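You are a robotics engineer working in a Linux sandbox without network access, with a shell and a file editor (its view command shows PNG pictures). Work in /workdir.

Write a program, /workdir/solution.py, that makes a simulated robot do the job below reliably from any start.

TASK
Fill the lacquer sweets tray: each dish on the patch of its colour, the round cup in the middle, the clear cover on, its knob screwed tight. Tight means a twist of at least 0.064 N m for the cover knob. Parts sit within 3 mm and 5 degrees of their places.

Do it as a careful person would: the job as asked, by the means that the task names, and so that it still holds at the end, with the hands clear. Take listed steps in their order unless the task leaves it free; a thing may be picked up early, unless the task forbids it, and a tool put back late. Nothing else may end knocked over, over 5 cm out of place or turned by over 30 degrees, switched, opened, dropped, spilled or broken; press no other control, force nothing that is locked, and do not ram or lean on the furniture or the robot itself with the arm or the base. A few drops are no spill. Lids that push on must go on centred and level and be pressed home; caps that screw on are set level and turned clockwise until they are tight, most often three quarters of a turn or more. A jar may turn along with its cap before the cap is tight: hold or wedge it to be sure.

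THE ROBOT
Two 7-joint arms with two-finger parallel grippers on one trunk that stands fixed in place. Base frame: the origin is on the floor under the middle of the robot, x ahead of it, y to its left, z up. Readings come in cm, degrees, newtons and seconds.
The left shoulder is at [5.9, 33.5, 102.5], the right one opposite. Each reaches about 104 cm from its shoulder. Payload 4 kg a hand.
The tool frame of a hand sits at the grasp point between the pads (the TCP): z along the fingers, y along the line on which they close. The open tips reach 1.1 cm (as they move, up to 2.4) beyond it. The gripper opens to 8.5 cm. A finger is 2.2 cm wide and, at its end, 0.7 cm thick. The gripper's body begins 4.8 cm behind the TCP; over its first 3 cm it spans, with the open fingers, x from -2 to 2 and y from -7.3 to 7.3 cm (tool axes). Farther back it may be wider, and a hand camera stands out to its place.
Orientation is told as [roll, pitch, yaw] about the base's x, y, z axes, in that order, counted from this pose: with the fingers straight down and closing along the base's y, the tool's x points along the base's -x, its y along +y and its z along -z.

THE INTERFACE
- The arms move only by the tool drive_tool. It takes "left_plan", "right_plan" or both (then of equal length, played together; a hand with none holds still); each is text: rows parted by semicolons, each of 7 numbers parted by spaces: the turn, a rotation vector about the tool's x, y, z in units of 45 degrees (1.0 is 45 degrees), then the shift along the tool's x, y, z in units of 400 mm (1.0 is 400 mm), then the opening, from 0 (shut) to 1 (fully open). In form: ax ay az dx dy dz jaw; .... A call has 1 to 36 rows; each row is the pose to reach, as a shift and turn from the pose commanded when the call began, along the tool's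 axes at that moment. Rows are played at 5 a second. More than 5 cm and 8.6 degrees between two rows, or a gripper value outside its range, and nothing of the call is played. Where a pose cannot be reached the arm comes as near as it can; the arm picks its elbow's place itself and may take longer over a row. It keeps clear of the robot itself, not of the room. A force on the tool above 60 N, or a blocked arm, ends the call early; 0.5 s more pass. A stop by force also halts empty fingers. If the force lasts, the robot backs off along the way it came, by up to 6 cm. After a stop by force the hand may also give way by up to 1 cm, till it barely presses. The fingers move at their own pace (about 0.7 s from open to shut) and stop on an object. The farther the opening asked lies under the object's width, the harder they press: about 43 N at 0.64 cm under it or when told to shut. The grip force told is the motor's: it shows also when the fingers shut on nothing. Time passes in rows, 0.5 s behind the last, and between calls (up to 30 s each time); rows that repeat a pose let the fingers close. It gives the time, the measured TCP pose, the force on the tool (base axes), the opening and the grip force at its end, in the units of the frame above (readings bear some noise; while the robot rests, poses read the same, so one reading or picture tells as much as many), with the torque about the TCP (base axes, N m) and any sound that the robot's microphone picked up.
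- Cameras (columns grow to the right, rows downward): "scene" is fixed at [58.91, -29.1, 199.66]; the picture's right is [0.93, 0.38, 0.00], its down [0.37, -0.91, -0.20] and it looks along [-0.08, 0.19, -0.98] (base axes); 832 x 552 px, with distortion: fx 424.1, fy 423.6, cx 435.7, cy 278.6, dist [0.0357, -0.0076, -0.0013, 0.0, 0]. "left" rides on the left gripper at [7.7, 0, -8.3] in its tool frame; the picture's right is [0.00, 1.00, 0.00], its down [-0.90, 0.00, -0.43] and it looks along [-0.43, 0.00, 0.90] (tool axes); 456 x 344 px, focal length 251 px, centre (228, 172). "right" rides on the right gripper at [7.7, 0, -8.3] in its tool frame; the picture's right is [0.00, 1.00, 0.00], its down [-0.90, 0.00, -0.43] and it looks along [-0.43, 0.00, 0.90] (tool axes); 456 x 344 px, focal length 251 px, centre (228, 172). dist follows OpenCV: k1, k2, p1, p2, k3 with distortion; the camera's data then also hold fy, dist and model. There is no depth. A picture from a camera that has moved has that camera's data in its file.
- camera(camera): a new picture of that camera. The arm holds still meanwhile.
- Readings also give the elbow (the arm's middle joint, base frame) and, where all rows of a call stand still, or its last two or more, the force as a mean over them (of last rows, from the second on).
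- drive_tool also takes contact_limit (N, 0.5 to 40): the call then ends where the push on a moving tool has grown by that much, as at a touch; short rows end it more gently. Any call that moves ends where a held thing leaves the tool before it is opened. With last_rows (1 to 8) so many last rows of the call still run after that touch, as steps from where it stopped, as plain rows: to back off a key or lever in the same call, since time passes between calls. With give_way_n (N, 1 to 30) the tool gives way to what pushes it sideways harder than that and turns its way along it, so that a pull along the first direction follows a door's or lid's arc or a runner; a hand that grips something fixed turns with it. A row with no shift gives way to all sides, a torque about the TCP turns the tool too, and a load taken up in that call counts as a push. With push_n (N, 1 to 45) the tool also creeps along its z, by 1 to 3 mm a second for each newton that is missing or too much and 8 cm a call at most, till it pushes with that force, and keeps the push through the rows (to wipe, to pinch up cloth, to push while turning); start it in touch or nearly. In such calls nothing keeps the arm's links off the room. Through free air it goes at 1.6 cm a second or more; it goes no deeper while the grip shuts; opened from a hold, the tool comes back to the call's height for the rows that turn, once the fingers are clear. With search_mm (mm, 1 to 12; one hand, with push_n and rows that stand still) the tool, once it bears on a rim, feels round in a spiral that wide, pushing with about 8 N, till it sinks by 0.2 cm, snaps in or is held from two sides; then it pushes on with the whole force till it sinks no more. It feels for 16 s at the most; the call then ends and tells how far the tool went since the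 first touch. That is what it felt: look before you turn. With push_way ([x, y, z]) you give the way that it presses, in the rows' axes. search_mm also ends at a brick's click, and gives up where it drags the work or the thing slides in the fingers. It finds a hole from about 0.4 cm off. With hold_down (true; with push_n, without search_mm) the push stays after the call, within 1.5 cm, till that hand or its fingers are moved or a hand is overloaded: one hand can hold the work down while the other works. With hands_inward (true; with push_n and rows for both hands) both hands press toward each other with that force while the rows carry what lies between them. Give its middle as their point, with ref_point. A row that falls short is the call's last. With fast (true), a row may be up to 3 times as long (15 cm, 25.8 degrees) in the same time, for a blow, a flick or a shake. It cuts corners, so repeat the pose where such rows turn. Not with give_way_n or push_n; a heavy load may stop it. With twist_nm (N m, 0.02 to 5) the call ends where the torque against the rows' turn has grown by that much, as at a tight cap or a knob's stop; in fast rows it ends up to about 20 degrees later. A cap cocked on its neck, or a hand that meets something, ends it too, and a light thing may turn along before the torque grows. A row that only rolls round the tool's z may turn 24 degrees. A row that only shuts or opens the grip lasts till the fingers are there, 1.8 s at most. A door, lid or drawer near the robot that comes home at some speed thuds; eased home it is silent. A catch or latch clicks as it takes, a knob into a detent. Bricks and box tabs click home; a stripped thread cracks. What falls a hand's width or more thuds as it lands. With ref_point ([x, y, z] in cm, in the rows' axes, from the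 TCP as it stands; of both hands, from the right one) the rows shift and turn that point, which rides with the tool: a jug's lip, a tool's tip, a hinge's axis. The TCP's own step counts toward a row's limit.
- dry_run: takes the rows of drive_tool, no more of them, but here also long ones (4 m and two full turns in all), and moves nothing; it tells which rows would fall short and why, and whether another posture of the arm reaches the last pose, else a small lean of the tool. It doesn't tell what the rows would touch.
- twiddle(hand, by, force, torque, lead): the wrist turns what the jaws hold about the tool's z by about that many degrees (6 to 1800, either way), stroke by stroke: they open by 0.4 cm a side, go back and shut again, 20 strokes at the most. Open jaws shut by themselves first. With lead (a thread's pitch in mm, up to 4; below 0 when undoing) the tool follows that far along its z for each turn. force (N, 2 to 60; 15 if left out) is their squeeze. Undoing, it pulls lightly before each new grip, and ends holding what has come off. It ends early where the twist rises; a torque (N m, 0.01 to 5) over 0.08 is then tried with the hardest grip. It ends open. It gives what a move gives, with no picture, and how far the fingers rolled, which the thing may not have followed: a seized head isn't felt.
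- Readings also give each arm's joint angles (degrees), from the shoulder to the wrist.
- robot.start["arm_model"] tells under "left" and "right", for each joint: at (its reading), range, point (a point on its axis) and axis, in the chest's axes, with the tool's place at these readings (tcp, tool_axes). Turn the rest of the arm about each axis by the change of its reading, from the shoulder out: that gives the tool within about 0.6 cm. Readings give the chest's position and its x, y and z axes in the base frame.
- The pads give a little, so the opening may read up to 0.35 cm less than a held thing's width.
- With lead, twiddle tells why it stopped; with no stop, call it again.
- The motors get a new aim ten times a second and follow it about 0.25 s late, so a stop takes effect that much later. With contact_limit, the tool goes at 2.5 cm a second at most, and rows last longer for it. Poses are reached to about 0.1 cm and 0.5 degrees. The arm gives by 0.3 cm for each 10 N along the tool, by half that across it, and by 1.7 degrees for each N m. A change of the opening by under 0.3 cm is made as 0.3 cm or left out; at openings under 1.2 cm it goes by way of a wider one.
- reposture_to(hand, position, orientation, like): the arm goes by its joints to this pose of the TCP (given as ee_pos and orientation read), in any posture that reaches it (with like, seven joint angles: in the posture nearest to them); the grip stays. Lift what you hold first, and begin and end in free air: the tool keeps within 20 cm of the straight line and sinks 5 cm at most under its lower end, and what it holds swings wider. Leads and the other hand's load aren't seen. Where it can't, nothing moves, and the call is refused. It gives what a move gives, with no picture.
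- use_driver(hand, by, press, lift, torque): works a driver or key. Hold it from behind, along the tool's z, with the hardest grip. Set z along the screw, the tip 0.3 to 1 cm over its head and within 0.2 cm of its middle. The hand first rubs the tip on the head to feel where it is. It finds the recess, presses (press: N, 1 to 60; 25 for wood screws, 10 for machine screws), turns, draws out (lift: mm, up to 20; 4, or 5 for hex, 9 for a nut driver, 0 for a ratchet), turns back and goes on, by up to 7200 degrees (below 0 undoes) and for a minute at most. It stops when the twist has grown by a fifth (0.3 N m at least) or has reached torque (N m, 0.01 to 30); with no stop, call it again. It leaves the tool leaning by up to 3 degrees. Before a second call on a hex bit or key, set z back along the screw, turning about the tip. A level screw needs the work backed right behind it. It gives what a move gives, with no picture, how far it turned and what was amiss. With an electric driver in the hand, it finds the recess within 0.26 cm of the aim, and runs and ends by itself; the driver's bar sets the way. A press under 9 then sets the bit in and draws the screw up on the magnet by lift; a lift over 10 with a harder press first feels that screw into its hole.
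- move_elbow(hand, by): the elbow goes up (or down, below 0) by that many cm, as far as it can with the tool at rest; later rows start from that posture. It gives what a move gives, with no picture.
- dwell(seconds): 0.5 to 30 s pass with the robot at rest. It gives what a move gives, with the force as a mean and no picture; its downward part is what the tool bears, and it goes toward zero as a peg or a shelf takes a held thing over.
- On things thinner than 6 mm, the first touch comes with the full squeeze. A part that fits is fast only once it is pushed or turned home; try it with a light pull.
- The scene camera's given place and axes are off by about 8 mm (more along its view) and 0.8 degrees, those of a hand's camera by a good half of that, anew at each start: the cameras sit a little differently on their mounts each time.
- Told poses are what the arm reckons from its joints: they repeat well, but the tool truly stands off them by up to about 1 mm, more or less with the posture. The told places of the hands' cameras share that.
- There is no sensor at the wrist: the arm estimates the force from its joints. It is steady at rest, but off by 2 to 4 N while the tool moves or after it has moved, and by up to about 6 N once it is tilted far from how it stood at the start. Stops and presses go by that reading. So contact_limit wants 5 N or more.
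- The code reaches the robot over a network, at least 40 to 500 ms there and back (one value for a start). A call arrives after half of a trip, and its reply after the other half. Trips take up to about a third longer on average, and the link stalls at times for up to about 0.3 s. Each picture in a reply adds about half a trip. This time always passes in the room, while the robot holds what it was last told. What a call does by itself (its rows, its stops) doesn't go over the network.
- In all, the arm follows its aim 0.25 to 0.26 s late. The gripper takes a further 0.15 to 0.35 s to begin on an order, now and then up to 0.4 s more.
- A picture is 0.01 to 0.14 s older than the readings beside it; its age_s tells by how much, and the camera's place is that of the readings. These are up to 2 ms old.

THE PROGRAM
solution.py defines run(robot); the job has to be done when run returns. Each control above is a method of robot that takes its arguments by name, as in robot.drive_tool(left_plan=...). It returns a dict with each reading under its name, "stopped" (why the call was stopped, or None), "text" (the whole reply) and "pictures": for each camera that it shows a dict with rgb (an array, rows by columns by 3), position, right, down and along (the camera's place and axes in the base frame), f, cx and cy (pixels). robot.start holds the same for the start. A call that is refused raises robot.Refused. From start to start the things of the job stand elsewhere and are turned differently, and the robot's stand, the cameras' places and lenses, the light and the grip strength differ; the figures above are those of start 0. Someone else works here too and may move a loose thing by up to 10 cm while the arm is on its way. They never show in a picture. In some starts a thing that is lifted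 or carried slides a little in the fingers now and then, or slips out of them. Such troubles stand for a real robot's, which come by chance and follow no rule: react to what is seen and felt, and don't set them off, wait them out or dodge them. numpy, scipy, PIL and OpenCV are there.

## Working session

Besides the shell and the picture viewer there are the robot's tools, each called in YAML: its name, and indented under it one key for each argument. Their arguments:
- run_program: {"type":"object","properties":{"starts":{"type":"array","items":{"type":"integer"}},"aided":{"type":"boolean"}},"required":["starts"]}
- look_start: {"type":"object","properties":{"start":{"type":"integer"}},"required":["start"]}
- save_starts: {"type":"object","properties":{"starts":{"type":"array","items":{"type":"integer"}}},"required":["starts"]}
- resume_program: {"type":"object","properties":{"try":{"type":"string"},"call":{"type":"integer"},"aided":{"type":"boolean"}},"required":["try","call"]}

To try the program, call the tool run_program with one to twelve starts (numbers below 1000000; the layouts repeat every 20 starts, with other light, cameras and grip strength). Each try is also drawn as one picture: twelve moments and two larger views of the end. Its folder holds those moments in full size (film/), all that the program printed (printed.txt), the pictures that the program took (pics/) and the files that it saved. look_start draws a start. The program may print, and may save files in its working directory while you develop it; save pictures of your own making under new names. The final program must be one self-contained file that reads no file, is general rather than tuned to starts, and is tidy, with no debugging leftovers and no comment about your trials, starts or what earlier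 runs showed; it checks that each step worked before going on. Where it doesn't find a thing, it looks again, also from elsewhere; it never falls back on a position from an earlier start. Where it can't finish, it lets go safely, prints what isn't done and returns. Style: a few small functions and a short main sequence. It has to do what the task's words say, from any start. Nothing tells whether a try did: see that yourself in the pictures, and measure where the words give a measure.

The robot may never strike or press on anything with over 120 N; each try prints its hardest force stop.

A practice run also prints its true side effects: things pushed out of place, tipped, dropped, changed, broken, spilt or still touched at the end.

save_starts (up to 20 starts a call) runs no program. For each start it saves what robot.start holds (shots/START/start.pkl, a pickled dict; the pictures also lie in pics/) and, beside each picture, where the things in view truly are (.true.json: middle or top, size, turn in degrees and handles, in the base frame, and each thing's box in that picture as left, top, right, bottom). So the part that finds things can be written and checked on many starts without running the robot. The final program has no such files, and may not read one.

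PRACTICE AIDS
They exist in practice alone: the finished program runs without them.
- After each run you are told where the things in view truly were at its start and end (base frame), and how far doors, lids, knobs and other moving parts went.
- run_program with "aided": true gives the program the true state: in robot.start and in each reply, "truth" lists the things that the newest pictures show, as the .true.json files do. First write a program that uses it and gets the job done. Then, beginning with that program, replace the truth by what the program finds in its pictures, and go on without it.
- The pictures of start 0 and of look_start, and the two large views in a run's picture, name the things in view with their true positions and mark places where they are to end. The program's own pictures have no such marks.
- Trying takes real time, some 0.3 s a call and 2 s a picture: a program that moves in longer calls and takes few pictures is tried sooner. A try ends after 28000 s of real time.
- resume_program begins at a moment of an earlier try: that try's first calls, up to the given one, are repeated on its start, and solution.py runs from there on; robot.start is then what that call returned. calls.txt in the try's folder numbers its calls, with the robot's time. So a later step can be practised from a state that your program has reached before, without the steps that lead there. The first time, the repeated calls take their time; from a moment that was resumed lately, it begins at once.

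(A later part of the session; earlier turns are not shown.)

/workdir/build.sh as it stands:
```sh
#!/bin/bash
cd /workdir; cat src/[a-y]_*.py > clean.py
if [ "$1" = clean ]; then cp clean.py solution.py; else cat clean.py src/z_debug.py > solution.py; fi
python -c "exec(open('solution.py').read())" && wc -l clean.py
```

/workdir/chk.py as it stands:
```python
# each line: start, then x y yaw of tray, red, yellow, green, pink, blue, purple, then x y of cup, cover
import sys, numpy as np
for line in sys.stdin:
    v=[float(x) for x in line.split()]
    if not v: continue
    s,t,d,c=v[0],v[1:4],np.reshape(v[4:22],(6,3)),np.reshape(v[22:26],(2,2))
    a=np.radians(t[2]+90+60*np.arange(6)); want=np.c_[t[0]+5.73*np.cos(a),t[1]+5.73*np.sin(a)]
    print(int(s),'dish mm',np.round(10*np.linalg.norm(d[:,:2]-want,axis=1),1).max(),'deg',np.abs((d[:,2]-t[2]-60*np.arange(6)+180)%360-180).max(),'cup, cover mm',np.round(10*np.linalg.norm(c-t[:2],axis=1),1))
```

```bash
cd /workdir && ./build.sh; grep -v "search" runs/057_start276/debug.txt | cut -c1-175 | sed -n 1,48p; python chk.py <<'E'
219 52.6 13.5 -88 58.2 13.8 -87 55.1 18.5 -28 49.5 18.2 33 46.9 13.2 92 49.9 8.4 153 55.6 8.7 -147 52.6 13.4 52.7 13.5
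276 49.0 2.0 -91 54.6 2.0 -90 52.0 6.9 -31 46.3 7.0 29 43.4 2.2 89 46.2 -2.9 149 51.8 -2.9 -151 49.0 2.1 49.2 2.0
231 57.7 -1.7 -94 63.4 -2.1 -94 60.9 3.0 -34 55.3 3.5 26 52.0 -1.3 86 54.6 -6.4 146 60.2 -6.8 -154 57.7 -1.7 57.8 -1.5
E
```

```text
1185 clean.py
> make_safe 
> find  red dish
  1 t261.0 l n4 (57.77,21.88,98.99 y22.7 t0.4) w35 j [5, 33, -14, 72, 8, 76, 139] jaw 6.61 0.1 F[-1.6, 0.8, -1.0] Tz 0.02   
  2 LOOK left
!! at (65.48,21.36,82.00 y108.4 t0.0)
> bring  red dish
> pick  left red dish
  3 t265.9 l n2 (57.80,21.84,101.67 y22.7 t0.4) w35 j [5, 32, -14, 68, 8, 80, 140] jaw 6.61 0.0 F[-2.0, 1.3, -1.1] Tz -0.02   
  4 t268.2 l n7 (65.51,21.37,101.66 y18.2 t0.1) w30 j [6, 45, -14, 46, 10, 90, 146] jaw 6.61 0.1 F[-1.3, 0.4, -0.3] Tz 0.04   
  5 t272.2 l n7 (65.64,21.33,95.46 y18.2 t0.8) w30 j [4, 46, -14, 56, 10, 79, 145] jaw 6.64 0.3 F[-1.7, 1.0, 0.8] Tz -0.11 {'contact_limit': 10} stopped in row 5 (left hand): 
  6 t273.9 l n4 (65.34,21.21,101.68 y18.3 t0.8) w30 j [6, 45, -14, 45, 10, 91, 146] jaw 6.61 0.0 F[-0.7, 0.5, -1.8] Tz -0.04   
> pull_clear  red dish
> pick  left red dish
  7 t278.9 l n20 (64.82,23.03,101.06 y154.3 t0.4) w164 j [15, 43, 14, 50, -9, 88, 21] jaw 8.51 0.1 F[-2.0, 2.0, -0.2] Tz -0.08   
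  8 t283.7 l n19 (64.87,23.08,100.96 y-71.6 t0.4) w298 j [25, 46, 41, 51, -27, 91, -103] jaw 8.51 0.2 F[-1.3, 1.0, 0.0] Tz 0.07   
  9 t289.8 l n7 (64.83,23.08,87.77 y-71.9 t0.4) w298 j [28, 51, 40, 67, -31, 73, -98] jaw 8.51 0.1 F[-1.4, 0.5, -0.4] Tz -0.02 {'contact_limit': 10}  
  10 LOOK left
  11 t291.6 l n1 (64.86,22.98,87.75 y-71.8 t0.4) w298 j [28, 51, 40, 67, -31, 73, -98] jaw 8.51 0.1 F[-1.1, 1.2, -0.5] Tz 0.0   
  12 t294.5 l n10 (64.86,22.98,84.81 y-72.1 t0.2) w298 j [28, 53, 39, 69, -32, 68, -97] jaw 8.51 0.0 F[-0.8, 1.3, -0.8] Tz 0.17 {'contact_limit': 7}  
  13 t296.0 l n1 (64.87,22.98,84.86 y-72.1 t0.2) w298 j [28, 53, 39, 69, -32, 69, -97] jaw 8.12 23.7 F[-0.1, 0.8, -0.2] Tz 0.18   
  14 t297.1 l n1 (64.81,22.95,86.24 y-72.1 t0.3) w298 j [28, 52, 39, 68, -31, 70, -98] jaw 8.12 23.7 F[-2.3, 0.6, -2.6] Tz -0.06   
> set_aside  left
  15 t298.5 l n2 (64.79,22.99,88.88 y-72.1 t0.2) w298 j [28, 50, 40, 66, -30, 73, -98] jaw 8.12 24.2 F[-1.7, 1.1, -1.3] Tz -0.03   
  16 t300.5 l n5 (63.95,26.13,88.81 y-72.0 t0.1) w295 j [26, 48, 39, 70, -30, 71, -95] jaw 8.12 24.2 F[-1.0, 0.7, -1.3] Tz 0.05   
  17 LOOK left
     hold (0.08,-0.01,-2.86 y90.0 t0.2) -> (0.05,0.05,-2.85 y90.1 t0.2) [-0.03 -0.01  0.12]
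> lower left
  18 t302.3 l n1 (63.91,26.02,88.81 y-72.0 t0.1) w295 j [26, 48, 39, 70, -30, 71, -95] jaw 8.12 23.8 F[-1.0, 1.3, -1.1] Tz 0.08   
  19 t307.2 l n20 (63.93,26.01,86.40 y-72.0 t0.1) w295 j [26, 50, 39, 72, -31, 68, -94] jaw 8.12 23.9 F[-1.2, 0.1, -1.2] Tz 0.15 {'contact_limit': 6}  
  20 t311.9 l n18 (63.97,26.08,84.86 y-72.5 t0.1) w295 j [25, 51, 38, 73, -31, 66, -93] jaw 8.12 24.2 F[-1.1, 0.8, -1.0] Tz 0.05 {'contact_limit': 6} stopped in row 18 (left h
   < lower 0.013878845191257483
> let_go left
  21 t313.4 l n1 (63.97,26.08,84.85 y-72.5 t0.1) w295 j [25, 51, 38, 73, -31, 66, -93] jaw 8.51 0.1 F[-1.0, 0.7, -1.3] Tz 0.06   
  22 t315.0 l n3 (63.92,26.03,89.89 y-72.5 t0.1) w295 j [26, 48, 39, 69, -29, 73, -95] jaw 8.51 0.1 F[-2.1, 1.6, -0.7] Tz -0.12   
!! Trouble: the fingers did not get round the red dish
> make_safe 
  23 t316.4 l n3 (63.96,25.99,94.84 y-72.4 t0.1) w295 j [25, 45, 40, 64, -27, 79, -97] jaw 8.51 0.1 F[-1.9, 0.0, -1.9] Tz 0.05   
> find  red dish
  24 t318.3 l n5 (64.53,24.31,98.95 y-73.7 t0.1) w295 j [25, 45, 40, 57, -27, 86, -99] jaw 8.51 0.0 F[-1.3, 1.2, -1.1] Tz 0.02   
  25 LOOK left
> bring  red dish
> pick  left red dish
  26 t326.1 l n19 (64.58,24.42,88.50 y-162.4 t0.3) w206 j [17, 47, 17, 67, -13, 68, -17] jaw 6.64 0.0 F[-1.3, 0.0, -1.3] Tz -0.06   
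  27 LOOK left
  28 t329.5 l n1 (64.58,24.22,88.38 y-162.3 t0.3) w207 j [17, 47, 17, 67, -13, 68, -17] jaw 6.64 0.0 F[-1.4, 0.1, -1.3] Tz 0.02   
  29 t332.4 l n10 (64.53,24.32,85.54 y-162.4 t0.2) w207 j [17, 48, 17, 69, -14, 64, -17] jaw 6.64 0.2 F[-1.1, 0.9, -1.1] Tz 0.19 {'contact_limit': 7}  
  30 t334.0 l n1 (64.52,24.32,85.56 y-162.4 t0.2) w207 j [16, 48, 17, 70, -14, 64, -17] jaw 5.69 26.2 F[-1.4, 0.8, -0.9] Tz -0.05   
  31 t335.2 l n1 (64.54,24.35,87.02 y-162.4 t0.2) w207 j [16, 47, 17, 69, -14, 66, -17] jaw 5.69 25.5 F[-1.0, -0.2, -1.4] Tz 0.07   
219 dish mm 2.0 deg 1.0 cup, cover mm [1. 1.]
276 dish mm 1.6 deg 1.0 cup, cover mm [1. 2.]
231 dish mm 1.2 deg 0.0 cup, cover mm [0.  2.2]
```

```bash
cd /workdir && cp -r src src_057 && cat t_cam.py && python t_cam.py | cut -c1-400
```

```text
from dev import *
rows=[]
def stats(tag,st):
    for side in ('left','right'):
        rgb=st['pictures'][side].get('rgb')
        if rgb is None: return
        f=rgb.astype(np.float32); b=f.max(2); pale=(f.min(2)>.7*b)&(b>.5*np.percentile(b,95)); w=np.median(f[pale],0)
        g=f.mean(2); lap=np.abs(g-cv2.GaussianBlur(g,(0,0),1.)); flat=cv2.erode(pale.astype(np.uint8),np.ones((7,7)))>0
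        noise=np.median(np.abs(f-cv2.GaussianBlur(f,(0,0),1.5))[flat].mean(1))/w.mean()*100
        grad=lambda s:norm(np.gradient(cv2.GaussianBlur(g,(0,0),s)),axis=0); a,c=grad(.5),grad(2.); m=a>np.percentile(a,99.3)
        rows.append((tag+side[0],w.mean(),w[0]/w[2],w[1]/np.sqrt(w[0]*w[2]),noise,np.median(a[m]/c[m]),pale.mean()))
for r in sorted(glob.glob('runs/04[349]_*')+glob.glob('runs/05*')):
    stats('r'+r.split('start')[1],pickle.load(open(r+'/log.pkl','rb'))['start']) if glob.glob(r+'/log.pkl') else 0
nrun=len(rows)
for r in sorted(glob.glob('shots/*/start.pkl')):
    if int(r.split('/')[1])>=200: stats(r.split('/')[1],pickle.load(open(r,'rb')))
A=np.array([r[1:] for r in rows]); print(len(rows)//2,'starts')
for j,name in enumerate(('white','r/b','g/rb','noise','sharp','pale')):
    o=np.argsort(A[:,j]); print(name,f'median {np.median(A[:,j]):.2f} run range {A[:nrun,j].min():.2f}-{A[:nrun,j].max():.2f} low',*[f'{rows[i][0]}:{A[i,j]:.2f}' for i in o[:6]],'high',*[f'{rows[i][0]}:{A[i,j]:.2f}' for i in o[::-1][:9]])
151 starts
white median 165.17 run range 121.67-255.00 low r57l:121.67 r251l:123.00 251l:123.00 241r:125.67 261r:130.00 257r:131.33 high r219r:255.00 r219r:255.00 219r:255.00 r130l:253.33 r120l:226.00 r235l:214.00 235l:214.00 r120r:212.33 r284l:206.33
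r/b median 0.99 run range 0.82-1.14 low r231r:0.82 r231r:0.82 231r:0.82 297l:0.82 r297l:0.82 r215r:0.84 high r105l:1.14 r213l:1.12 213l:1.12 289r:1.11 r80r:1.10 r57l:1.10 r102r:1.09 246r:1.09 203r:1.09
g/rb median 1.02 run range 1.00-1.06 low 282l:0.99 234r:0.99 249l:1.00 295l:1.00 239l:1.00 261l:1.00 high r57l:1.06 259r:1.05 r222l:1.05 222l:1.05 r71r:1.05 212r:1.05 290r:1.05 256l:1.05 r68l:1.04
noise median 0.78 run range 0.16-1.39 low r219r:0.16 r219r:0.16 219r:0.16 r130l:0.27 r131l:0.46 r284r:0.49 high r217l:1.39 217l:1.39 r276r:1.32 276r:1.32 r276r:1.32 257r:1.31 r59l:1.29 292r:1.27 210l:1.27
sharp median 2.53 run range 1.83-3.47 low r235r:1.83 235r:1.83 222r:1.85 r222r:1.85 262r:1.86 226r:1.87 high 276r:3.47 r276r:3.47 r276r:3.47 214l:3.40 279l:3.34 264r:3.34 r126r:3.33 209l:3.33 263l:3.30
pale median 0.52 run range 0.16-0.70 low r207r:0.16 207r:0.16 r106r:0.17 r115r:0.17 247r:0.18 r124r:0.31 high 250l:0.73 243l:0.72 263r:0.71 r110l:0.70 241r:0.70 254l:0.69 229l:0.69 r128l:0.69 223r:0.69
```

save_starts:
  starts: [300,301,302,303,304,305,306,307,308,309,310,311,312,313,314,315,316,317,318,319]

```text
shots/300: start.pkl, pics/000_scene.true.json, pics/000_right.true.json, pics/000_left.true.json
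shots/301: start.pkl, pics/000_scene.true.json, pics/000_right.true.json, pics/000_left.true.json
shots/302: start.pkl, pics/000_scene.true.json, pics/000_right.true.json, pics/000_left.true.json
shots/303: start.pkl, pics/000_scene.true.json, pics/000_right.true.json, pics/000_left.true.json
shots/304: start.pkl, pics/000_scene.true.json, pics/000_right.true.json, pics/000_left.true.json
shots/305: start.pkl, pics/000_scene.true.json, pics/000_right.true.json, pics/000_left.true.json
shots/306: start.pkl, pics/000_scene.true.json, pics/000_right.true.json, pics/000_left.true.json
shots/307: start.pkl, pics/000_scene.true.json, pics/000_right.true.json, pics/000_left.true.json
shots/308: start.pkl, pics/000_scene.true.json, pics/000_right.true.json, pics/000_left.true.json
shots/309: start.pkl, pics/000_scene.true.json, pics/000_right.true.json, pics/000_left.true.json
shots/310: start.pkl, pics/000_scene.true.json, pics/000_right.true.json, pics/000_left.true.json
shots/311: start.pkl, pics/000_scene.true.json, pics/000_right.true.json, pics/000_left.true.json
shots/312: start.pkl, pics/000_scene.true.json, pics/000_right.true.json, pics/000_left.true.json
shots/313: start.pkl, pics/000_scene.true.json, pics/000_right.true.json, pics/000_left.true.json
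shots/314: start.pkl, pics/000_scene.true.json, pics/000_right.true.json, pics/000_left.true.json
shots/315: start.pkl, pics/000_scene.true.json, pics/000_right.true.json, pics/000_left.true.json
shots/316: start.pkl, pics/000_scene.true.json, pics/000_right.true.json, pics/000_left.true.json
shots/317: start.pkl, pics/000_scene.true.json, pics/000_right.true.json, pics/000_left.true.json
shots/318: start.pkl, pics/000_scene.true.json, pics/000_right.true.json, pics/000_left.true.json
shots/319: start.pkl, pics/000_scene.true.json, pics/000_right.true.json, pics/000_left.true.json
```

save_starts:
  starts: [320,321,322,323,324,325,326,327,328,329,330,331,332,333,334,335,336,337,338,339]

```text
shots/320: start.pkl, pics/000_scene.true.json, pics/000_right.true.json, pics/000_left.true.json
shots/321: start.pkl, pics/000_scene.true.json, pics/000_right.true.json, pics/000_left.true.json
shots/322: start.pkl, pics/000_scene.true.json, pics/000_right.true.json, pics/000_left.true.json
shots/323: start.pkl, pics/000_scene.true.json, pics/000_right.true.json, pics/000_left.true.json
shots/324: start.pkl, pics/000_scene.true.json, pics/000_right.true.json, pics/000_left.true.json
shots/325: start.pkl, pics/000_scene.true.json, pics/000_right.true.json, pics/000_left.true.json
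shots/326: start.pkl, pics/000_scene.true.json, pics/000_right.true.json, pics/000_left.true.json
shots/327: start.pkl, pics/000_scene.true.json, pics/000_right.true.json, pics/000_left.true.json
shots/328: start.pkl, pics/000_scene.true.json, pics/000_right.true.json, pics/000_left.true.json
shots/329: start.pkl, pics/000_scene.true.json, pics/000_right.true.json, pics/000_left.true.json
shots/330: start.pkl, pics/000_scene.true.json, pics/000_right.true.json, pics/000_left.true.json
shots/331: start.pkl, pics/000_scene.true.json, pics/000_right.true.json, pics/000_left.true.json
shots/332: start.pkl, pics/000_scene.true.json, pics/000_right.true.json, pics/000_left.true.json
shots/333: start.pkl, pics/000_scene.true.json, pics/000_right.true.json, pics/000_left.true.json
shots/334: start.pkl, pics/000_scene.true.json, pics/000_right.true.json, pics/000_left.true.json
shots/335: start.pkl, pics/000_scene.true.json, pics/000_right.true.json, pics/000_left.true.json
shots/336: start.pkl, pics/000_scene.true.json, pics/000_right.true.json, pics/000_left.true.json
shots/337: start.pkl, pics/000_scene.true.json, pics/000_right.true.json, pics/000_left.true.json
shots/338: start.pkl, pics/000_scene.true.json, pics/000_right.true.json, pics/000_left.true.json
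shots/339: start.pkl, pics/000_scene.true.json, pics/000_right.true.json, pics/000_left.true.json
```

save_starts:
  starts: [340,341,342,343,344,345,346,347,348,349,350,351,352,353,354,355,356,357,358,359]

```text
shots/340: start.pkl, pics/000_scene.true.json, pics/000_right.true.json, pics/000_left.true.json
shots/341: start.pkl, pics/000_scene.true.json, pics/000_right.true.json, pics/000_left.true.json
shots/342: start.pkl, pics/000_scene.true.json, pics/000_right.true.json, pics/000_left.true.json
shots/343: start.pkl, pics/000_scene.true.json, pics/000_right.true.json, pics/000_left.true.json
shots/344: start.pkl, pics/000_scene.true.json, pics/000_right.true.json, pics/000_left.true.json
shots/345: start.pkl, pics/000_scene.true.json, pics/000_right.true.json, pics/000_left.true.json
shots/346: start.pkl, pics/000_scene.true.json, pics/000_right.true.json, pics/000_left.true.json
shots/347: start.pkl, pics/000_scene.true.json, pics/000_right.true.json, pics/000_left.true.json
shots/348: start.pkl, pics/000_scene.true.json, pics/000_right.true.json, pics/000_left.true.json
shots/349: start.pkl, pics/000_scene.true.json, pics/000_right.true.json, pics/000_left.true.json
shots/350: start.pkl, pics/000_scene.true.json, pics/000_right.true.json, pics/000_left.true.json
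shots/351: start.pkl, pics/000_scene.true.json, pics/000_right.true.json, pics/000_left.true.json
shots/352: start.pkl, pics/000_scene.true.json, pics/000_right.true.json, pics/000_left.true.json
shots/353: start.pkl, pics/000_scene.true.json, pics/000_right.true.json, pics/000_left.true.json
shots/354: start.pkl, pics/000_scene.true.json, pics/000_right.true.json, pics/000_left.true.json
shots/355: start.pkl, pics/000_scene.true.json, pics/000_right.true.json, pics/000_left.true.json
shots/356: start.pkl, pics/000_scene.true.json, pics/000_right.true.json, pics/000_left.true.json
shots/357: start.pkl, pics/000_scene.true.json, pics/000_right.true.json, pics/000_left.true.json
shots/358: start.pkl, pics/000_scene.true.json, pics/000_right.true.json, pics/000_left.true.json
shots/359: start.pkl, pics/000_scene.true.json, pics/000_right.true.json, pics/000_left.true.json
```

save_starts:
  starts: [360,361,362,363,364,365,366,367,368,369,370,371,372,373,374,375,376,377,378,379]

```text
shots/360: start.pkl, pics/000_scene.true.json, pics/000_right.true.json, pics/000_left.true.json
shots/361: start.pkl, pics/000_scene.true.json, pics/000_right.true.json, pics/000_left.true.json
shots/362: start.pkl, pics/000_scene.true.json, pics/000_right.true.json, pics/000_left.true.json
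shots/363: start.pkl, pics/000_scene.true.json, pics/000_right.true.json, pics/000_left.true.json
shots/364: start.pkl, pics/000_scene.true.json, pics/000_right.true.json, pics/000_left.true.json
shots/365: start.pkl, pics/000_scene.true.json, pics/000_right.true.json, pics/000_left.true.json
shots/366: start.pkl, pics/000_scene.true.json, pics/000_right.true.json, pics/000_left.true.json
shots/367: start.pkl, pics/000_scene.true.json, pics/000_right.true.json, pics/000_left.true.json
shots/368: start.pkl, pics/000_scene.true.json, pics/000_right.true.json, pics/000_left.true.json
shots/369: start.pkl, pics/000_scene.true.json, pics/000_right.true.json, pics/000_left.true.json
shots/370: start.pkl, pics/000_scene.true.json, pics/000_right.true.json, pics/000_left.true.json
shots/371: start.pkl, pics/000_scene.true.json, pics/000_right.true.json, pics/000_left.true.json
shots/372: start.pkl, pics/000_scene.true.json, pics/000_right.true.json, pics/000_left.true.json
shots/373: start.pkl, pics/000_scene.true.json, pics/000_right.true.json, pics/000_left.true.json
shots/374: start.pkl, pics/000_scene.true.json, pics/000_right.true.json, pics/000_left.true.json
shots/375: start.pkl, pics/000_scene.true.json, pics/000_right.true.json, pics/000_left.true.json
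shots/376: start.pkl, pics/000_scene.true.json, pics/000_right.true.json, pics/000_left.true.json
shots/377: start.pkl, pics/000_scene.true.json, pics/000_right.true.json, pics/000_left.true.json
shots/378: start.pkl, pics/000_scene.true.json, pics/000_right.true.json, pics/000_left.true.json
shots/379: start.pkl, pics/000_scene.true.json, pics/000_right.true.json, pics/000_left.true.json
```

save_starts:
  starts: [380,381,382,383,384,385,386,387,388,389,390,391,392,393,394,395,396,397,398,399]

```text
shots/380: start.pkl, pics/000_scene.true.json, pics/000_right.true.json, pics/000_left.true.json
shots/381: start.pkl, pics/000_scene.true.json, pics/000_right.true.json, pics/000_left.true.json
shots/382: start.pkl, pics/000_scene.true.json, pics/000_right.true.json, pics/000_left.true.json
shots/383: start.pkl, pics/000_scene.true.json, pics/000_right.true.json, pics/000_left.true.json
shots/384: start.pkl, pics/000_scene.true.json, pics/000_right.true.json, pics/000_left.true.json
shots/385: start.pkl, pics/000_scene.true.json, pics/000_right.true.json, pics/000_left.true.json
shots/386: start.pkl, pics/000_scene.true.json, pics/000_right.true.json, pics/000_left.true.json
shots/387: start.pkl, pics/000_scene.true.json, pics/000_right.true.json, pics/000_left.true.json
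shots/388: start.pkl, pics/000_scene.true.json, pics/000_right.true.json, pics/000_left.true.json
shots/389: start.pkl, pics/000_scene.true.json, pics/000_right.true.json, pics/000_left.true.json
shots/390: start.pkl, pics/000_scene.true.json, pics/000_right.true.json, pics/000_left.true.json
shots/391: start.pkl, pics/000_scene.true.json, pics/000_right.true.json, pics/000_left.true.json
shots/392: start.pkl, pics/000_scene.true.json, pics/000_right.true.json, pics/000_left.true.json
shots/393: start.pkl, pics/000_scene.true.json, pics/000_right.true.json, pics/000_left.true.json
shots/394: start.pkl, pics/000_scene.true.json, pics/000_right.true.json, pics/000_left.true.json
shots/395: start.pkl, pics/000_scene.true.json, pics/000_right.true.json, pics/000_left.true.json
shots/396: start.pkl, pics/000_scene.true.json, pics/000_right.true.json, pics/000_left.true.json
shots/397: start.pkl, pics/000_scene.true.json, pics/000_right.true.json, pics/000_left.true.json
shots/398: start.pkl, pics/000_scene.true.json, pics/000_right.true.json, pics/000_left.true.json
shots/399: start.pkl, pics/000_scene.true.json, pics/000_right.true.json, pics/000_left.true.json
```

```bash
cd /workdir && sed -e 's/>=200/>=300/' -e "s/^for r in sorted(glob.glob('runs.*/for r in sorted(glob.glob('runs\/049_start121')):/" t_cam.py > t_cam2.py && python t_cam2.py | cut -c1-400
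```

```text
101 starts
white median 161.33 run range 170.00-183.00 low 316l:118.33 356l:127.67 330l:129.00 350l:129.67 329l:130.33 322r:131.00 high 385l:231.33 305l:204.33 375l:203.00 380r:202.33 360r:199.67 387l:199.33 328l:199.00 310l:198.67 367l:198.00
r/b median 0.98 run range 0.95-0.98 low 366l:0.85 366r:0.88 341l:0.88 396l:0.89 378l:0.89 341r:0.89 high 347r:1.13 357l:1.13 337r:1.12 345r:1.09 306l:1.09 394r:1.08 376l:1.08 383l:1.08 335l:1.07
g/rb median 1.03 run range 1.02-1.03 low 319l:0.99 320l:0.99 381r:1.00 387l:1.00 373l:1.00 336l:1.00 high 367l:1.05 394l:1.05 340r:1.05 361r:1.05 332l:1.05 333r:1.05 397r:1.05 308l:1.05 332r:1.05
noise median 0.83 run range 0.52-0.55 low 385l:0.45 391r:0.47 392l:0.48 324r:0.50 r121r:0.52 331r:0.53 high 322r:1.45 378l:1.39 315l:1.31 346r:1.29 353l:1.24 346l:1.22 368r:1.22 308r:1.21 307l:1.21
sharp median 2.54 run range 2.29-2.57 low 393l:1.84 349l:1.84 324r:1.88 397l:1.89 392l:1.89 331r:1.91 high 367l:3.33 369r:3.31 316l:3.31 340l:3.29 317l:3.24 398r:3.20 313r:3.18 358l:3.16 392r:3.14
pale median 0.52 run range 0.64-0.66 low 307r:0.17 339r:0.20 306r:0.32 393r:0.34 364r:0.34 324r:0.34 high 377l:0.76 352l:0.71 328l:0.70 330l:0.69 343r:0.69 363r:0.69 348r:0.69 310l:0.69 316l:0.69
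```

run_program:
  starts: [385,316,366,347,322,393,307,339,349,378,241,330]

```text
start 385: the program ran to its end; ended at 602 s after 296 calls; force stops 0; side effects: none; picture: runs/063_start385/film.png
truly, at the start (base frame, cm): lacquer sweets tray middle [57.9, 1.5, 83.0], turned -88.0 degrees; red sweets dish middle [62.3, 19.5, 83.5], turned 46.0 degrees; yellow sweets dish middle [53.4, 38.5, 83.5], turned 50.0 degrees; green sweets dish middle [69.6, -18.5, 83.5], turned -94.0 degrees; pink sweets dish middle [49.9, 18.3, 83.5], turned -5.0 degrees; blue sweets dish middle [72.0, 29.8, 83.5], turned 90.0 degrees; purple sweets dish middle [58.7, -16.4, 83.5], turned 159.0 degrees; round sweets cup middle [60.4, -25.7, 84.2], turned -73.0 degrees; clear tray cover middle [55.5, -42.8, 85.0], turned -159.0 degrees; cover knob middle [52.9, -25.4, 83.5], turned 178.0 degrees; pestle middle [78.0, 15.0, 90.0], turned -90.0 degrees
truly, at the end (base frame, cm): lacquer sweets tray middle [58.2, 1.5, 83.0], turned -88.0 degrees; red sweets dish middle [63.9, 1.7, 84.3], turned -88.0 degrees; yellow sweets dish middle [60.9, 6.5, 84.3], turned -29.0 degrees; green sweets dish middle [55.2, 6.4, 84.3], turned 31.0 degrees; pink sweets dish middle [52.5, 1.3, 84.3], turned 92.0 degrees; blue sweets dish middle [55.6, -3.6, 84.3], turned 152.0 degrees; purple sweets dish middle [61.2, -3.4, 84.3], turned -148.0 degrees; round sweets cup middle [58.2, 1.5, 85.0], turned -47.0 degrees; clear tray cover middle [58.3, 1.5, 85.8], turned -124.0 degrees; cover knob middle [58.3, 1.5, 89.6], turned -166.0 degrees
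Done: the tray is filled and covered, and the knob bore a twist of 0.27 N m.

start 316: the program ran to its end; ended at 655 s after 320 calls; force stops 0; side effects: none; picture: runs/063_start316/film.png
truly, at the start (base frame, cm): lacquer sweets tray middle [48.9, 2.1, 83.0], turned -91.0 degrees; red sweets dish middle [57.8, 21.7, 83.5], turned 23.0 degrees; yellow sweets dish middle [43.0, 32.8, 83.5], turned -54.0 degrees; green sweets dish middle [49.9, -14.8, 83.5], turned 91.0 degrees; pink sweets dish middle [43.4, 21.0, 83.5], turned 96.0 degrees; blue sweets dish middle [54.6, 43.5, 83.5], turned -68.0 degrees; purple sweets dish middle [40.8, -15.3, 83.5], turned 113.0 degrees; round sweets cup middle [59.2, -20.0, 84.2], turned -124.0 degrees; clear tray cover middle [51.7, -38.7, 85.0], turned -11.0 degrees; cover knob middle [48.7, -22.8, 83.5], turned 176.0 degrees; pestle middle [68.0, 15.0, 90.0], turned -90.0 degrees; juice glass middle [70.0, 37.0, 86.0], turned -82.0 degrees; tea cup middle [68.0, 45.0, 84.1], turned -86.0 degrees; stone mortar middle [73.0, 3.0, 86.3], turned -90.0 degrees; tea cup middle [68.0, 52.0, 84.1], turned -98.0 degrees; citrus press ram middle [90.2, 23.0, 107.3], slid to 0.0 (shut 0.0, open 7.0)
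truly, at the end (base frame, cm): lacquer sweets tray middle [49.0, 2.1, 83.0], turned -91.0 degrees; red sweets dish middle [54.6, 2.0, 84.3], turned -91.0 degrees; yellow sweets dish middle [51.9, 7.0, 84.3], turned -30.0 degrees; green sweets dish middle [46.3, 7.1, 84.3], turned 29.0 degrees; pink sweets dish middle [43.4, 2.2, 84.3], turned 89.0 degrees; blue sweets dish middle [46.1, -2.8, 84.3], turned 149.0 degrees; purple sweets dish middle [51.8, -2.8, 84.3], turned -151.0 degrees; round sweets cup middle [49.0, 2.1, 85.0], turned -108.0 degrees; clear tray cover middle [49.1, 2.1, 85.8], turned 39.0 degrees; cover knob middle [49.1, 2.1, 89.6], turned -106.0 degrees; lime middle [68.0, -47.0, 84.0], turned -80.0 degrees; tea cup middle [68.0, 45.0, 84.1], turned -86.0 degrees; tea cup middle [68.0, 52.0, 84.1], turned -98.0 degrees; juice glass middle [70.0, 37.0, 86.0], turned -82.0 degrees; sponge middle [70.0, -38.0, 83.6]; measuring cup middle [70.0, 62.0, 85.9], turned -101.0 degrees
truly, parts that move: citrus press ram slides from 0 (shut) to 70 (open) mm: 0 at the start, 0 to 0 on the way, 0 at the end
Trouble: the pink dish slipped out of the fingers
Trouble: the blue dish slipped out of the fingers
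Done: the tray is filled and covered, and the knob bore a twist of 0.19 N m.

start 366: the program ran to its end; ended at 873 s after 398 calls; force stops 0; side effects: none; picture: runs/063_start366/film.png
truly, at the start (base frame, cm): lacquer sweets tray middle [62.9, 13.1, 83.0], turned 88.0 degrees; red sweets dish middle [66.6, 32.5, 83.5], turned -22.0 degrees; yellow sweets dish middle [51.7, 41.1, 83.5], turned -50.0 degrees; green sweets dish middle [68.6, -3.2, 83.5], turned 5.0 degrees; pink sweets dish middle [52.5, 30.3, 83.5], turned 168.0 degrees; blue sweets dish middle [63.6, 45.4, 83.5], turned 71.0 degrees; purple sweets dish middle [51.7, -4.9, 83.5], turned 45.0 degrees; round sweets cup middle [65.5, -15.5, 84.2], turned -90.0 degrees; clear tray cover middle [58.4, -32.3, 85.0], turned -23.0 degrees; cover knob middle [60.5, -8.8, 83.5], turned 68.0 degrees; pestle middle [78.0, 25.0, 90.0], turned -90.0 degrees; mint bunch middle [82.2, -7.0, 83.6], turned -90.0 degrees
truly, at the end (base frame, cm): lacquer sweets tray middle [62.9, 13.0, 83.0], turned 88.0 degrees; red sweets dish middle [57.3, 13.1, 84.3], turned 88.0 degrees; yellow sweets dish middle [59.9, 8.1, 84.3], turned 148.0 degrees; green sweets dish middle [65.6, 8.0, 84.3], turned -152.0 degrees; pink sweets dish middle [68.6, 12.8, 84.3], turned -92.0 degrees; blue sweets dish middle [65.9, 17.8, 84.3], turned -32.0 degrees; purple sweets dish middle [60.4, 18.0, 84.3], turned 28.0 degrees; round sweets cup middle [63.0, 13.0, 85.0], turned -58.0 degrees; clear tray cover middle [63.1, 12.9, 85.8], turned 10.0 degrees; cover knob middle [63.1, 12.9, 89.6], turned 78.0 degrees
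Trouble: the pink dish slipped out of the fingers
Trouble: the cover slipped out of the fingers
Done: the tray is filled and covered, and the knob bore a twist of 0.13 N m.

start 347: the program ran to its end; ended at 695 s after 303 calls; force stops 0; side effects: none; picture: runs/063_start347/film.png
truly, at the start (base frame, cm): lacquer sweets tray middle [55.9, 4.1, 83.0], turned -1.0 degrees; red sweets dish middle [61.7, 25.7, 83.5], turned -75.0 degrees; yellow sweets dish middle [51.4, 36.0, 83.5], turned -79.0 degrees; green sweets dish middle [68.5, -12.2, 83.5], turned 94.0 degrees; pink sweets dish middle [51.0, 22.2, 83.5], turned -42.0 degrees; blue sweets dish middle [62.5, 39.0, 83.5], turned -152.0 degrees; purple sweets dish middle [54.3, -14.2, 83.5], turned 137.0 degrees; round sweets cup middle [65.6, -21.9, 84.2], turned -177.0 degrees; clear tray cover middle [61.2, -40.9, 85.0], turned -85.0 degrees; cover knob middle [57.3, -25.8, 83.5], turned -164.0 degrees; pestle middle [78.0, 15.0, 90.0], turned -90.0 degrees
truly, at the end (base frame, cm): lacquer sweets tray middle [56.0, 4.1, 83.0], turned -1.0 degrees; red sweets dish middle [56.2, 9.8, 84.3], turned -1.0 degrees; yellow sweets dish middle [51.2, 7.0, 84.3], turned 59.0 degrees; green sweets dish middle [51.0, 1.3, 84.3], turned 118.0 degrees; pink sweets dish middle [55.9, -1.6, 84.3], turned 179.0 degrees; blue sweets dish middle [60.9, 1.1, 84.3], turned -122.0 degrees; purple sweets dish middle [61.0, 6.7, 84.3], turned -61.0 degrees; round sweets cup middle [56.0, 4.0, 85.0], turned -160.0 degrees; clear tray cover middle [56.2, 4.1, 85.8], turned -59.0 degrees; cover knob middle [56.2, 4.1, 89.6], turned -81.0 degrees; lime middle [78.0, -47.0, 84.0], turned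 -80.0 degrees; tea cup middle [78.0, 45.0, 84.1], turned -86.0 degrees
truly, parts that move: herb spinner crank turns from 0 (shut) to 360 (open) degrees: -0 at the start, -0 to -0 on the way, -0 at the end
Done: the tray is filled and covered, and the knob bore a twist of 0.31 N m.

start 322: the program ran to its end; ended at 727 s after 358 calls; force stops 0; side effects: none; picture: runs/063_start322/film.png
truly, at the start (base frame, cm): lacquer sweets tray middle [50.5, -3.9, 83.0], turned -85.0 degrees; red sweets dish middle [58.5, 18.5, 83.5], turned 174.0 degrees; yellow sweets dish middle [42.5, 30.7, 83.5], turned -63.0 degrees; green sweets dish middle [55.1, -20.8, 83.5], turned -91.0 degrees; pink sweets dish middle [47.5, 17.9, 83.5], turned -22.0 degrees; blue sweets dish middle [56.6, 33.3, 83.5], turned 120.0 degrees; purple sweets dish middle [40.5, -22.6, 83.5], turned -137.0 degrees; round sweets cup middle [56.7, -30.6, 84.2], turned -90.0 degrees; clear tray cover middle [46.5, -46.7, 85.0], turned -74.0 degrees; cover knob middle [48.4, -23.1, 83.5], turned -1.0 degrees; pestle middle [68.0, 10.0, 90.0], turned -90.0 degrees; mint bunch middle [72.2, -22.0, 83.6], turned -90.0 degrees; perilla bunch middle [72.2, -28.5, 83.6], turned -90.0 degrees
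truly, at the end (base frame, cm): lacquer sweets tray middle [50.6, -3.7, 83.0], turned -86.0 degrees; red sweets dish middle [56.3, -3.3, 84.3], turned -86.0 degrees; yellow sweets dish middle [53.1, 1.4, 84.3], turned -26.0 degrees; green sweets dish middle [47.3, 1.0, 84.3], turned 34.0 degrees; pink sweets dish middle [44.9, -4.1, 84.3], turned 94.0 degrees; blue sweets dish middle [48.1, -8.9, 84.3], turned 154.0 degrees; purple sweets dish middle [53.7, -8.5, 84.3], turned -146.0 degrees; round sweets cup middle [50.6, -3.8, 85.0], turned -60.0 degrees; clear tray cover middle [50.6, -3.6, 85.8], turned -27.0 degrees; cover knob middle [50.6, -3.6, 89.6], turned 33.0 degrees; tea cup middle [68.0, 47.0, 84.1], turned -98.0 degrees; tea cup middle [68.0, 40.0, 84.1], turned -86.0 degrees; lime middle [68.0, -52.0, 84.0], turned -80.0 degrees; sponge middle [70.0, -43.0, 83.6]; juice glass middle [70.0, 32.0, 86.0], turned -82.0 degrees; kumquat middle [76.0, -52.0, 83.4], turned -93.0 degrees
Done: the tray is filled and covered, and the knob bore a twist of 0.23 N m.

start 393: the program ran to its end; ended at 737 s after 321 calls; force stops 0; side effects: none; picture: runs/063_start393/film.png
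truly, at the start (base frame, cm): lacquer sweets tray middle [58.6, 3.1, 83.0], turned -91.0 degrees; red sweets dish middle [68.3, 25.8, 83.5], turned 102.0 degrees; yellow sweets dish middle [52.9, 45.4, 83.5], turned -58.0 degrees; green sweets dish middle [64.5, -13.7, 83.5], turned 23.0 degrees; pink sweets dish middle [57.4, 23.2, 83.5], turned -65.0 degrees; blue sweets dish middle [68.3, 43.8, 83.5], turned 22.0 degrees; purple sweets dish middle [52.4, -12.5, 83.5], turned 166.0 degrees; round sweets cup middle [57.8, -25.9, 84.2], turned 111.0 degrees; clear tray cover middle [57.7, -42.2, 85.0], turned -90.0 degrees; cover knob middle [50.4, -22.8, 83.5], turned 157.0 degrees; pestle middle [78.0, 15.0, 90.0], turned -90.0 degrees
truly, at the end (base frame, cm): lacquer sweets tray middle [58.8, 3.0, 83.0], turned -91.0 degrees; red sweets dish middle [64.5, 2.8, 84.3], turned -91.0 degrees; yellow sweets dish middle [61.8, 7.9, 84.3], turned -32.0 degrees; green sweets dish middle [56.1, 8.0, 84.3], turned 28.0 degrees; pink sweets dish middle [53.2, 3.2, 84.3], turned 89.0 degrees; blue sweets dish middle [55.9, -1.9, 84.3], turned 149.0 degrees; purple sweets dish middle [61.5, -2.0, 84.3], turned -151.0 degrees; round sweets cup middle [58.9, 3.0, 85.0], turned 137.0 degrees; clear tray cover middle [59.0, 3.1, 85.8], turned -45.0 degrees; cover knob middle [59.0, 3.1, 89.6], turned -134.0 degrees; tea cup middle [78.0, 45.0, 84.1], turned -86.0 degrees
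truly, parts that move: citrus press ram slides from 0 (shut) to 70 (open) mm: 0 at the start, 0 to 0 on the way, 0 at the end
Done: the tray is filled and covered, and the knob bore a twist of 0.14 N m.

start 307: the program ran to its end; ended at 835 s after 384 calls; force stops 0; side effects: none; picture: runs/063_start307/film.png
truly, at the start (base frame, cm): lacquer sweets tray middle [55.9, 4.1, 83.0], turned -1.0 degrees; red sweets dish middle [61.7, 25.7, 83.5], turned -75.0 degrees; yellow sweets dish middle [51.4, 36.0, 83.5], turned -79.0 degrees; green sweets dish middle [68.5, -12.2, 83.5], turned 94.0 degrees; pink sweets dish middle [51.0, 22.2, 83.5], turned -42.0 degrees; blue sweets dish middle [62.5, 39.0, 83.5], turned -152.0 degrees; purple sweets dish middle [54.3, -14.2, 83.5], turned 137.0 degrees; round sweets cup middle [65.6, -21.9, 84.2], turned -177.0 degrees; clear tray cover middle [61.2, -40.8, 85.0], turned -85.0 degrees; cover knob middle [57.3, -25.8, 83.5], turned -164.0 degrees
truly, at the end (base frame, cm): lacquer sweets tray middle [56.2, 4.0, 83.0], turned -1.0 degrees; red sweets dish middle [56.4, 9.7, 84.3], turned -2.0 degrees; yellow sweets dish middle [51.4, 7.0, 84.3], turned 58.0 degrees; green sweets dish middle [51.3, 1.3, 84.3], turned 119.0 degrees; pink sweets dish middle [56.1, -1.7, 84.3], turned 179.0 degrees; blue sweets dish middle [61.1, 1.1, 84.3], turned -121.0 degrees; purple sweets dish middle [61.2, 6.7, 84.3], turned -61.0 degrees; round sweets cup middle [56.2, 4.0, 85.0], turned -160.0 degrees; clear tray cover middle [56.4, 4.0, 85.8], turned -62.0 degrees; cover knob middle [56.4, 4.0, 89.6], turned -114.0 degrees; lime middle [78.0, -47.0, 84.0], turned -80.0 degrees
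truly, parts that move: citrus press ram slides from 0 (shut) to 70 (open) mm: 0 at the start, 0 to 0 on the way, 0 at the end
Trouble: the purple dish slipped out of the fingers
Trouble: the pink dish slipped out of the fingers
Trouble: the red dish slipped out of the fingers
Trouble: the yellow dish slipped out of the fingers
Done: the tray is filled and covered, and the knob bore a twist of 0.33 N m.

start 339: the program ran to its end; ended at 774 s after 360 calls; force stops 0; side effects: none; picture: runs/063_start339/film.png
truly, at the start (base frame, cm): lacquer sweets tray middle [52.5, 13.5, 83.0], turned -87.0 degrees; red sweets dish middle [62.6, 30.8, 83.5], turned 9.0 degrees; yellow sweets dish middle [49.3, 40.1, 83.5], turned 62.0 degrees; green sweets dish middle [58.0, -4.3, 83.5], turned -99.0 degrees; pink sweets dish middle [48.7, 30.0, 83.5], turned 6.0 degrees; blue sweets dish middle [59.2, 54.2, 83.5], turned 161.0 degrees; purple sweets dish middle [47.9, -5.7, 83.5], turned 87.0 degrees; round sweets cup middle [58.8, -14.1, 84.2], turned -80.0 degrees; clear tray cover middle [55.3, -31.6, 85.0], turned 11.0 degrees; cover knob middle [44.5, -15.2, 83.5], turned -10.0 degrees; pestle middle [73.0, 25.0, 90.0], turned -90.0 degrees; juice glass middle [75.0, 47.0, 86.0], turned -82.0 degrees; tea cup middle [73.0, 55.0, 84.1], turned -86.0 degrees; lime middle [73.0, -37.0, 84.0], turned -80.0 degrees; tea cup middle [73.0, 62.0, 84.1], turned -98.0 degrees; stone mortar middle [78.0, 13.0, 86.3], turned -90.0 degrees
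truly, at the end (base frame, cm): lacquer sweets tray middle [52.5, 14.0, 83.0], turned -87.0 degrees; red sweets dish middle [58.1, 14.4, 84.3], turned -86.0 degrees; yellow sweets dish middle [55.1, 19.1, 84.3], turned -27.0 degrees; green sweets dish middle [49.4, 18.8, 84.3], turned 34.0 degrees; pink sweets dish middle [46.8, 13.7, 84.3], turned 93.0 degrees; blue sweets dish middle [49.9, 9.0, 84.3], turned 154.0 degrees; purple sweets dish middle [55.6, 9.3, 84.3], turned -146.0 degrees; round sweets cup middle [52.6, 14.0, 85.0], turned -51.0 degrees; clear tray cover middle [52.6, 14.1, 85.8], turned 35.0 degrees; cover knob middle [52.6, 14.1, 89.6], turned -9.0 degrees; lime middle [73.0, -37.0, 84.0], turned -80.0 degrees; juice glass middle [75.0, 47.0, 86.0], turned -82.0 degrees; tea cup middle [73.0, 55.0, 84.1], turned -86.0 degrees; pestle middle [73.0, 25.0, 90.0], turned -90.0 degrees; tea cup middle [73.0, 62.0, 84.1], turned -98.0 degrees
truly, parts that move: citrus press ram slides from 0 (shut) to 70 (open) mm: 0 at the start, 0 to 0 on the way, 0 at the end
Trouble: the fingers did not get round the cup
Done: the tray is filled and covered, and the knob bore a twist of 0.22 N m.

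start 349: the program ran to its end; ended at 720 s after 293 calls; force stops 0; side effects: none; picture: runs/063_start349/film.png
truly, at the start (base frame, cm): lacquer sweets tray middle [48.3, -2.3, 83.0], turned -85.0 degrees; red sweets dish middle [53.6, 19.0, 83.5], turned -104.0 degrees; yellow sweets dish middle [35.7, 30.6, 83.5], turned 123.0 degrees; green sweets dish middle [50.3, -19.6, 83.5], turned -70.0 degrees; pink sweets dish middle [37.3, 18.0, 83.5], turned -52.0 degrees; blue sweets dish middle [47.3, 31.4, 83.5], turned -62.0 degrees; purple sweets dish middle [40.0, -28.1, 83.5], turned -91.0 degrees; round sweets cup middle [50.7, -29.2, 84.2], turned -5.0 degrees; clear tray cover middle [46.3, -47.9, 85.0], turned 162.0 degrees; cover knob middle [32.8, -23.5, 83.5], turned -150.0 degrees; pestle middle [63.0, 10.0, 90.0], turned -90.0 degrees; perilla bunch middle [67.2, -28.5, 83.6], turned -90.0 degrees; mint bunch middle [67.2, -22.0, 83.6], turned -90.0 degrees; sponge middle [65.0, -43.0, 83.6]; stone mortar middle [68.0, -2.0, 86.3], turned -90.0 degrees; lime middle [63.0, -52.0, 84.0], turned -80.0 degrees
truly, at the end (base frame, cm): lacquer sweets tray middle [48.4, -2.3, 83.0], turned -85.0 degrees; red sweets dish middle [54.0, -1.7, 84.3], turned -85.0 degrees; yellow sweets dish middle [50.8, 2.9, 84.3], turned -24.0 degrees; green sweets dish middle [45.1, 2.4, 84.3], turned 35.0 degrees; pink sweets dish middle [42.7, -2.8, 84.3], turned 95.0 degrees; blue sweets dish middle [46.1, -7.5, 84.3], turned 155.0 degrees; purple sweets dish middle [51.7, -6.8, 84.3], turned -145.0 degrees; round sweets cup middle [48.4, -2.2, 85.0], turned 26.0 degrees; clear tray cover middle [48.4, -2.1, 85.8], turned -157.0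 degrees; cover knob middle [48.4, -2.1, 89.6], turned -141.0 degrees; tea cup middle [63.0, 47.0, 84.1], turned -98.0 degrees; tea cup middle [63.0, 40.0, 84.1], turned -86.0 degrees; lime middle [63.0, -52.0, 84.0], turned -80.0 degrees; sponge middle [65.0, -43.0, 83.6]; juice glass middle [65.0, 32.0, 86.0], turned -82.0 degrees; measuring cup middle [65.0, 57.0, 85.9], turned -101.0 degrees
Done: the tray is filled and covered, and the knob bore a twist of 0.48 N m.

start 378: the program ran to its end; ended at 675 s after 316 calls; force stops 0; side effects: none; picture: runs/063_start378/film.png
truly, at the start (base frame, cm): lacquer sweets tray middle [60.7, 1.5, 83.0], turned -85.0 degrees; red sweets dish middle [64.8, 22.7, 83.5], turned 51.0 degrees; yellow sweets dish middle [51.5, 38.4, 83.5], turned 119.0 degrees; green sweets dish middle [67.4, -15.0, 83.5], turned -153.0 degrees; pink sweets dish middle [53.2, 25.5, 83.5], turned -179.0 degrees; blue sweets dish middle [64.7, 45.9, 83.5], turned -166.0 degrees; purple sweets dish middle [55.2, -15.9, 83.5], turned 176.0 degrees; round sweets cup middle [54.3, -24.2, 84.2], turned 10.0 degrees; clear tray cover middle [59.7, -42.6, 85.0], turned 74.0 degrees; cover knob middle [48.0, -15.6, 83.5], turned 11.0 degrees; pestle middle [78.0, 15.0, 90.0], turned -90.0 degrees; juice glass middle [80.0, 37.0, 86.0], turned -82.0 degrees; tea cup middle [78.0, 45.0, 84.1], turned -86.0 degrees
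truly, at the end (base frame, cm): lacquer sweets tray middle [60.5, 1.4, 83.0], turned -85.0 degrees; red sweets dish middle [66.2, 1.9, 84.3], turned -85.0 degrees; yellow sweets dish middle [63.0, 6.6, 84.3], turned -25.0 degrees; green sweets dish middle [57.2, 6.0, 84.3], turned 35.0 degrees; pink sweets dish middle [54.9, 0.9, 84.3], turned 95.0 degrees; blue sweets dish middle [58.2, -3.8, 84.3], turned 155.0 degrees; purple sweets dish middle [63.8, -3.3, 84.3], turned -145.0 degrees; round sweets cup middle [60.5, 1.4, 85.0], turned 23.0 degrees; clear tray cover middle [60.7, 1.4, 85.8], turned 85.0 degrees; cover knob middle [60.7, 1.4, 89.6], turned -13.0 degrees
Done: the tray is filled and covered, and the knob bore a twist of 0.44 N m.

start 241: the program ran to its end; ended at 693 s after 332 calls; force stops 0; side effects: none; picture: runs/063_start241/film.png
truly, at the start (base frame, cm): lacquer sweets tray middle [46.0, 6.7, 83.0], turned -89.0 degrees; red sweets dish middle [48.4, 25.6, 83.5], turned -85.0 degrees; yellow sweets dish middle [40.8, 39.7, 83.5], turned 34.0 degrees; green sweets dish middle [50.5, -9.5, 83.5], turned -73.0 degrees; pink sweets dish middle [37.8, 24.5, 83.5], turned 91.0 degrees; blue sweets dish middle [60.7, 32.0, 83.5], turned 0.0 degrees; purple sweets dish middle [39.4, -12.5, 83.5], turned -105.0 degrees; round sweets cup middle [51.6, -20.2, 84.2], turned 159.0 degrees; clear tray cover middle [44.3, -36.8, 85.0], turned 10.0 degrees; cover knob middle [37.8, -20.8, 83.5], turned -152.0 degrees; mint bunch middle [67.2, -12.0, 83.6], turned -90.0 degrees; perilla bunch middle [67.2, -18.5, 83.6], turned -90.0 degrees; pestle middle [63.0, 20.0, 90.0], turned -90.0 degrees; sponge middle [65.0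, -33.0, 83.6]; stone mortar middle [68.0, 8.0, 86.3], turned -90.0 degrees; lime middle [63.0, -42.0, 84.0], turned -80.0 degrees
truly, at the end (base frame, cm): lacquer sweets tray middle [46.0, 7.0, 83.0], turned -89.0 degrees; red sweets dish middle [51.7, 7.0, 84.3], turned -89.0 degrees; yellow sweets dish middle [48.8, 11.9, 84.3], turned -30.0 degrees; green sweets dish middle [43.1, 11.9, 84.3], turned 31.0 degrees; pink sweets dish middle [40.3, 6.9, 84.3], turned 91.0 degrees; blue sweets dish middle [43.2, 2.0, 84.3], turned 151.0 degrees; purple sweets dish middle [49.0, 2.1, 84.3], turned -149.0 degrees; round sweets cup middle [46.1, 7.0, 85.0], turned -145.0 degrees; clear tray cover middle [46.1, 7.1, 85.8], turned 17.0 degrees; cover knob middle [46.1, 7.1, 89.6], turned -179.0 degrees; lime middle [63.0, -42.0, 84.0], turned -80.0 degrees; juice glass middle [65.0, 42.0, 86.0], turned -82.0 degrees; tea cup middle [63.0, 50.0, 84.1], turned -86.0 degrees; tea cup middle [63.0, 57.0, 84.1], turned -98.0 degrees; sponge middle [65.0, -33.0, 83.6]; pestle middle [63.0, 20.0, 90.0], turned -90.0 degrees
truly, parts that move: citrus press ram slides from 0 (shut) to 70 (open) mm: 0 at the start, 0 to 0 on the way, 0 at the end
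Trouble: the cup slipped out of the fingers
Done: the tray is filled and covered, and the knob bore a twist of 0.22 N m.

start 330: the program ran to its end; ended at 641 s after 301 calls; force stops 0; side effects: none; picture: runs/063_start330/film.png
truly, at the start (base frame, cm): lacquer sweets tray middle [44.6, 13.6, 83.0], turned -87.0 degrees; red sweets dish middle [52.5, 31.1, 83.5], turned -4.0 degrees; yellow sweets dish middle [38.3, 49.0, 83.5], turned 70.0 degrees; green sweets dish middle [54.4, -2.4, 83.5], turned 177.0 degrees; pink sweets dish middle [41.3, 31.7, 83.5], turned 152.0 degrees; blue sweets dish middle [51.9, 46.5, 83.5], turned 92.0 degrees; purple sweets dish middle [36.3, -2.4, 83.5], turned 176.0 degrees; round sweets cup middle [48.2, -13.5, 84.2], turned -106.0 degrees; clear tray cover middle [45.5, -31.5, 85.0], turned -11.0 degrees; cover knob middle [35.1, -14.1, 83.5], turned 145.0 degrees; juice glass middle [65.0, 47.0, 86.0], turned -82.0 degrees; pestle middle [63.0, 25.0, 90.0], turned -90.0 degrees; tea cup middle [63.0, 55.0, 84.1], turned -86.0 degrees; tea cup middle [63.0, 62.0, 84.1], turned -98.0 degrees; citrus press ram middle [85.2, 33.0, 107.3], slid to 0.0 (shut 0.0, open 7.0); mint bunch middle [67.2, -7.0, 83.6], turned -90.0 degrees
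truly, at the end (base frame, cm): lacquer sweets tray middle [44.6, 13.6, 83.0], turned -88.0 degrees; red sweets dish middle [50.4, 13.8, 84.3], turned -88.0 degrees; yellow sweets dish middle [47.3, 18.7, 84.3], turned -27.0 degrees; green sweets dish middle [41.5, 18.4, 84.3], turned 33.0 degrees; pink sweets dish middle [39.0, 13.3, 84.3], turned 93.0 degrees; blue sweets dish middle [42.1, 8.5, 84.3], turned 152.0 degrees; purple sweets dish middle [47.7, 8.7, 84.3], turned -148.0 degrees; round sweets cup middle [44.6, 13.6, 85.0], turned -93.0 degrees; clear tray cover middle [44.8, 13.6, 85.8], turned 6.0 degrees; cover knob middle [44.8, 13.6, 89.6], turned 124.0 degrees; juice glass middle [65.0, 47.0, 86.0], turned -82.0 degrees; lime middle [63.0, -37.0, 84.0], turned -80.0 degrees; tea cup middle [63.0, 55.0, 84.1], turned -86.0 degrees; pestle middle [63.0, 25.0, 90.0], turned -90.0 degrees; tea cup middle [63.0, 62.0, 84.1], turned -98.0 degrees; sponge middle [65.0, -28.0, 83.6]
truly, parts that move: citrus press ram slides from 0 (shut) to 70 (open) mm: 0 at the start, 0 to 0 on the way, 0 at the end
Trouble: the cup slipped out of the fingers
Done: the tray is filled and covered, and the knob bore a twist of 0.38 N m.
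```

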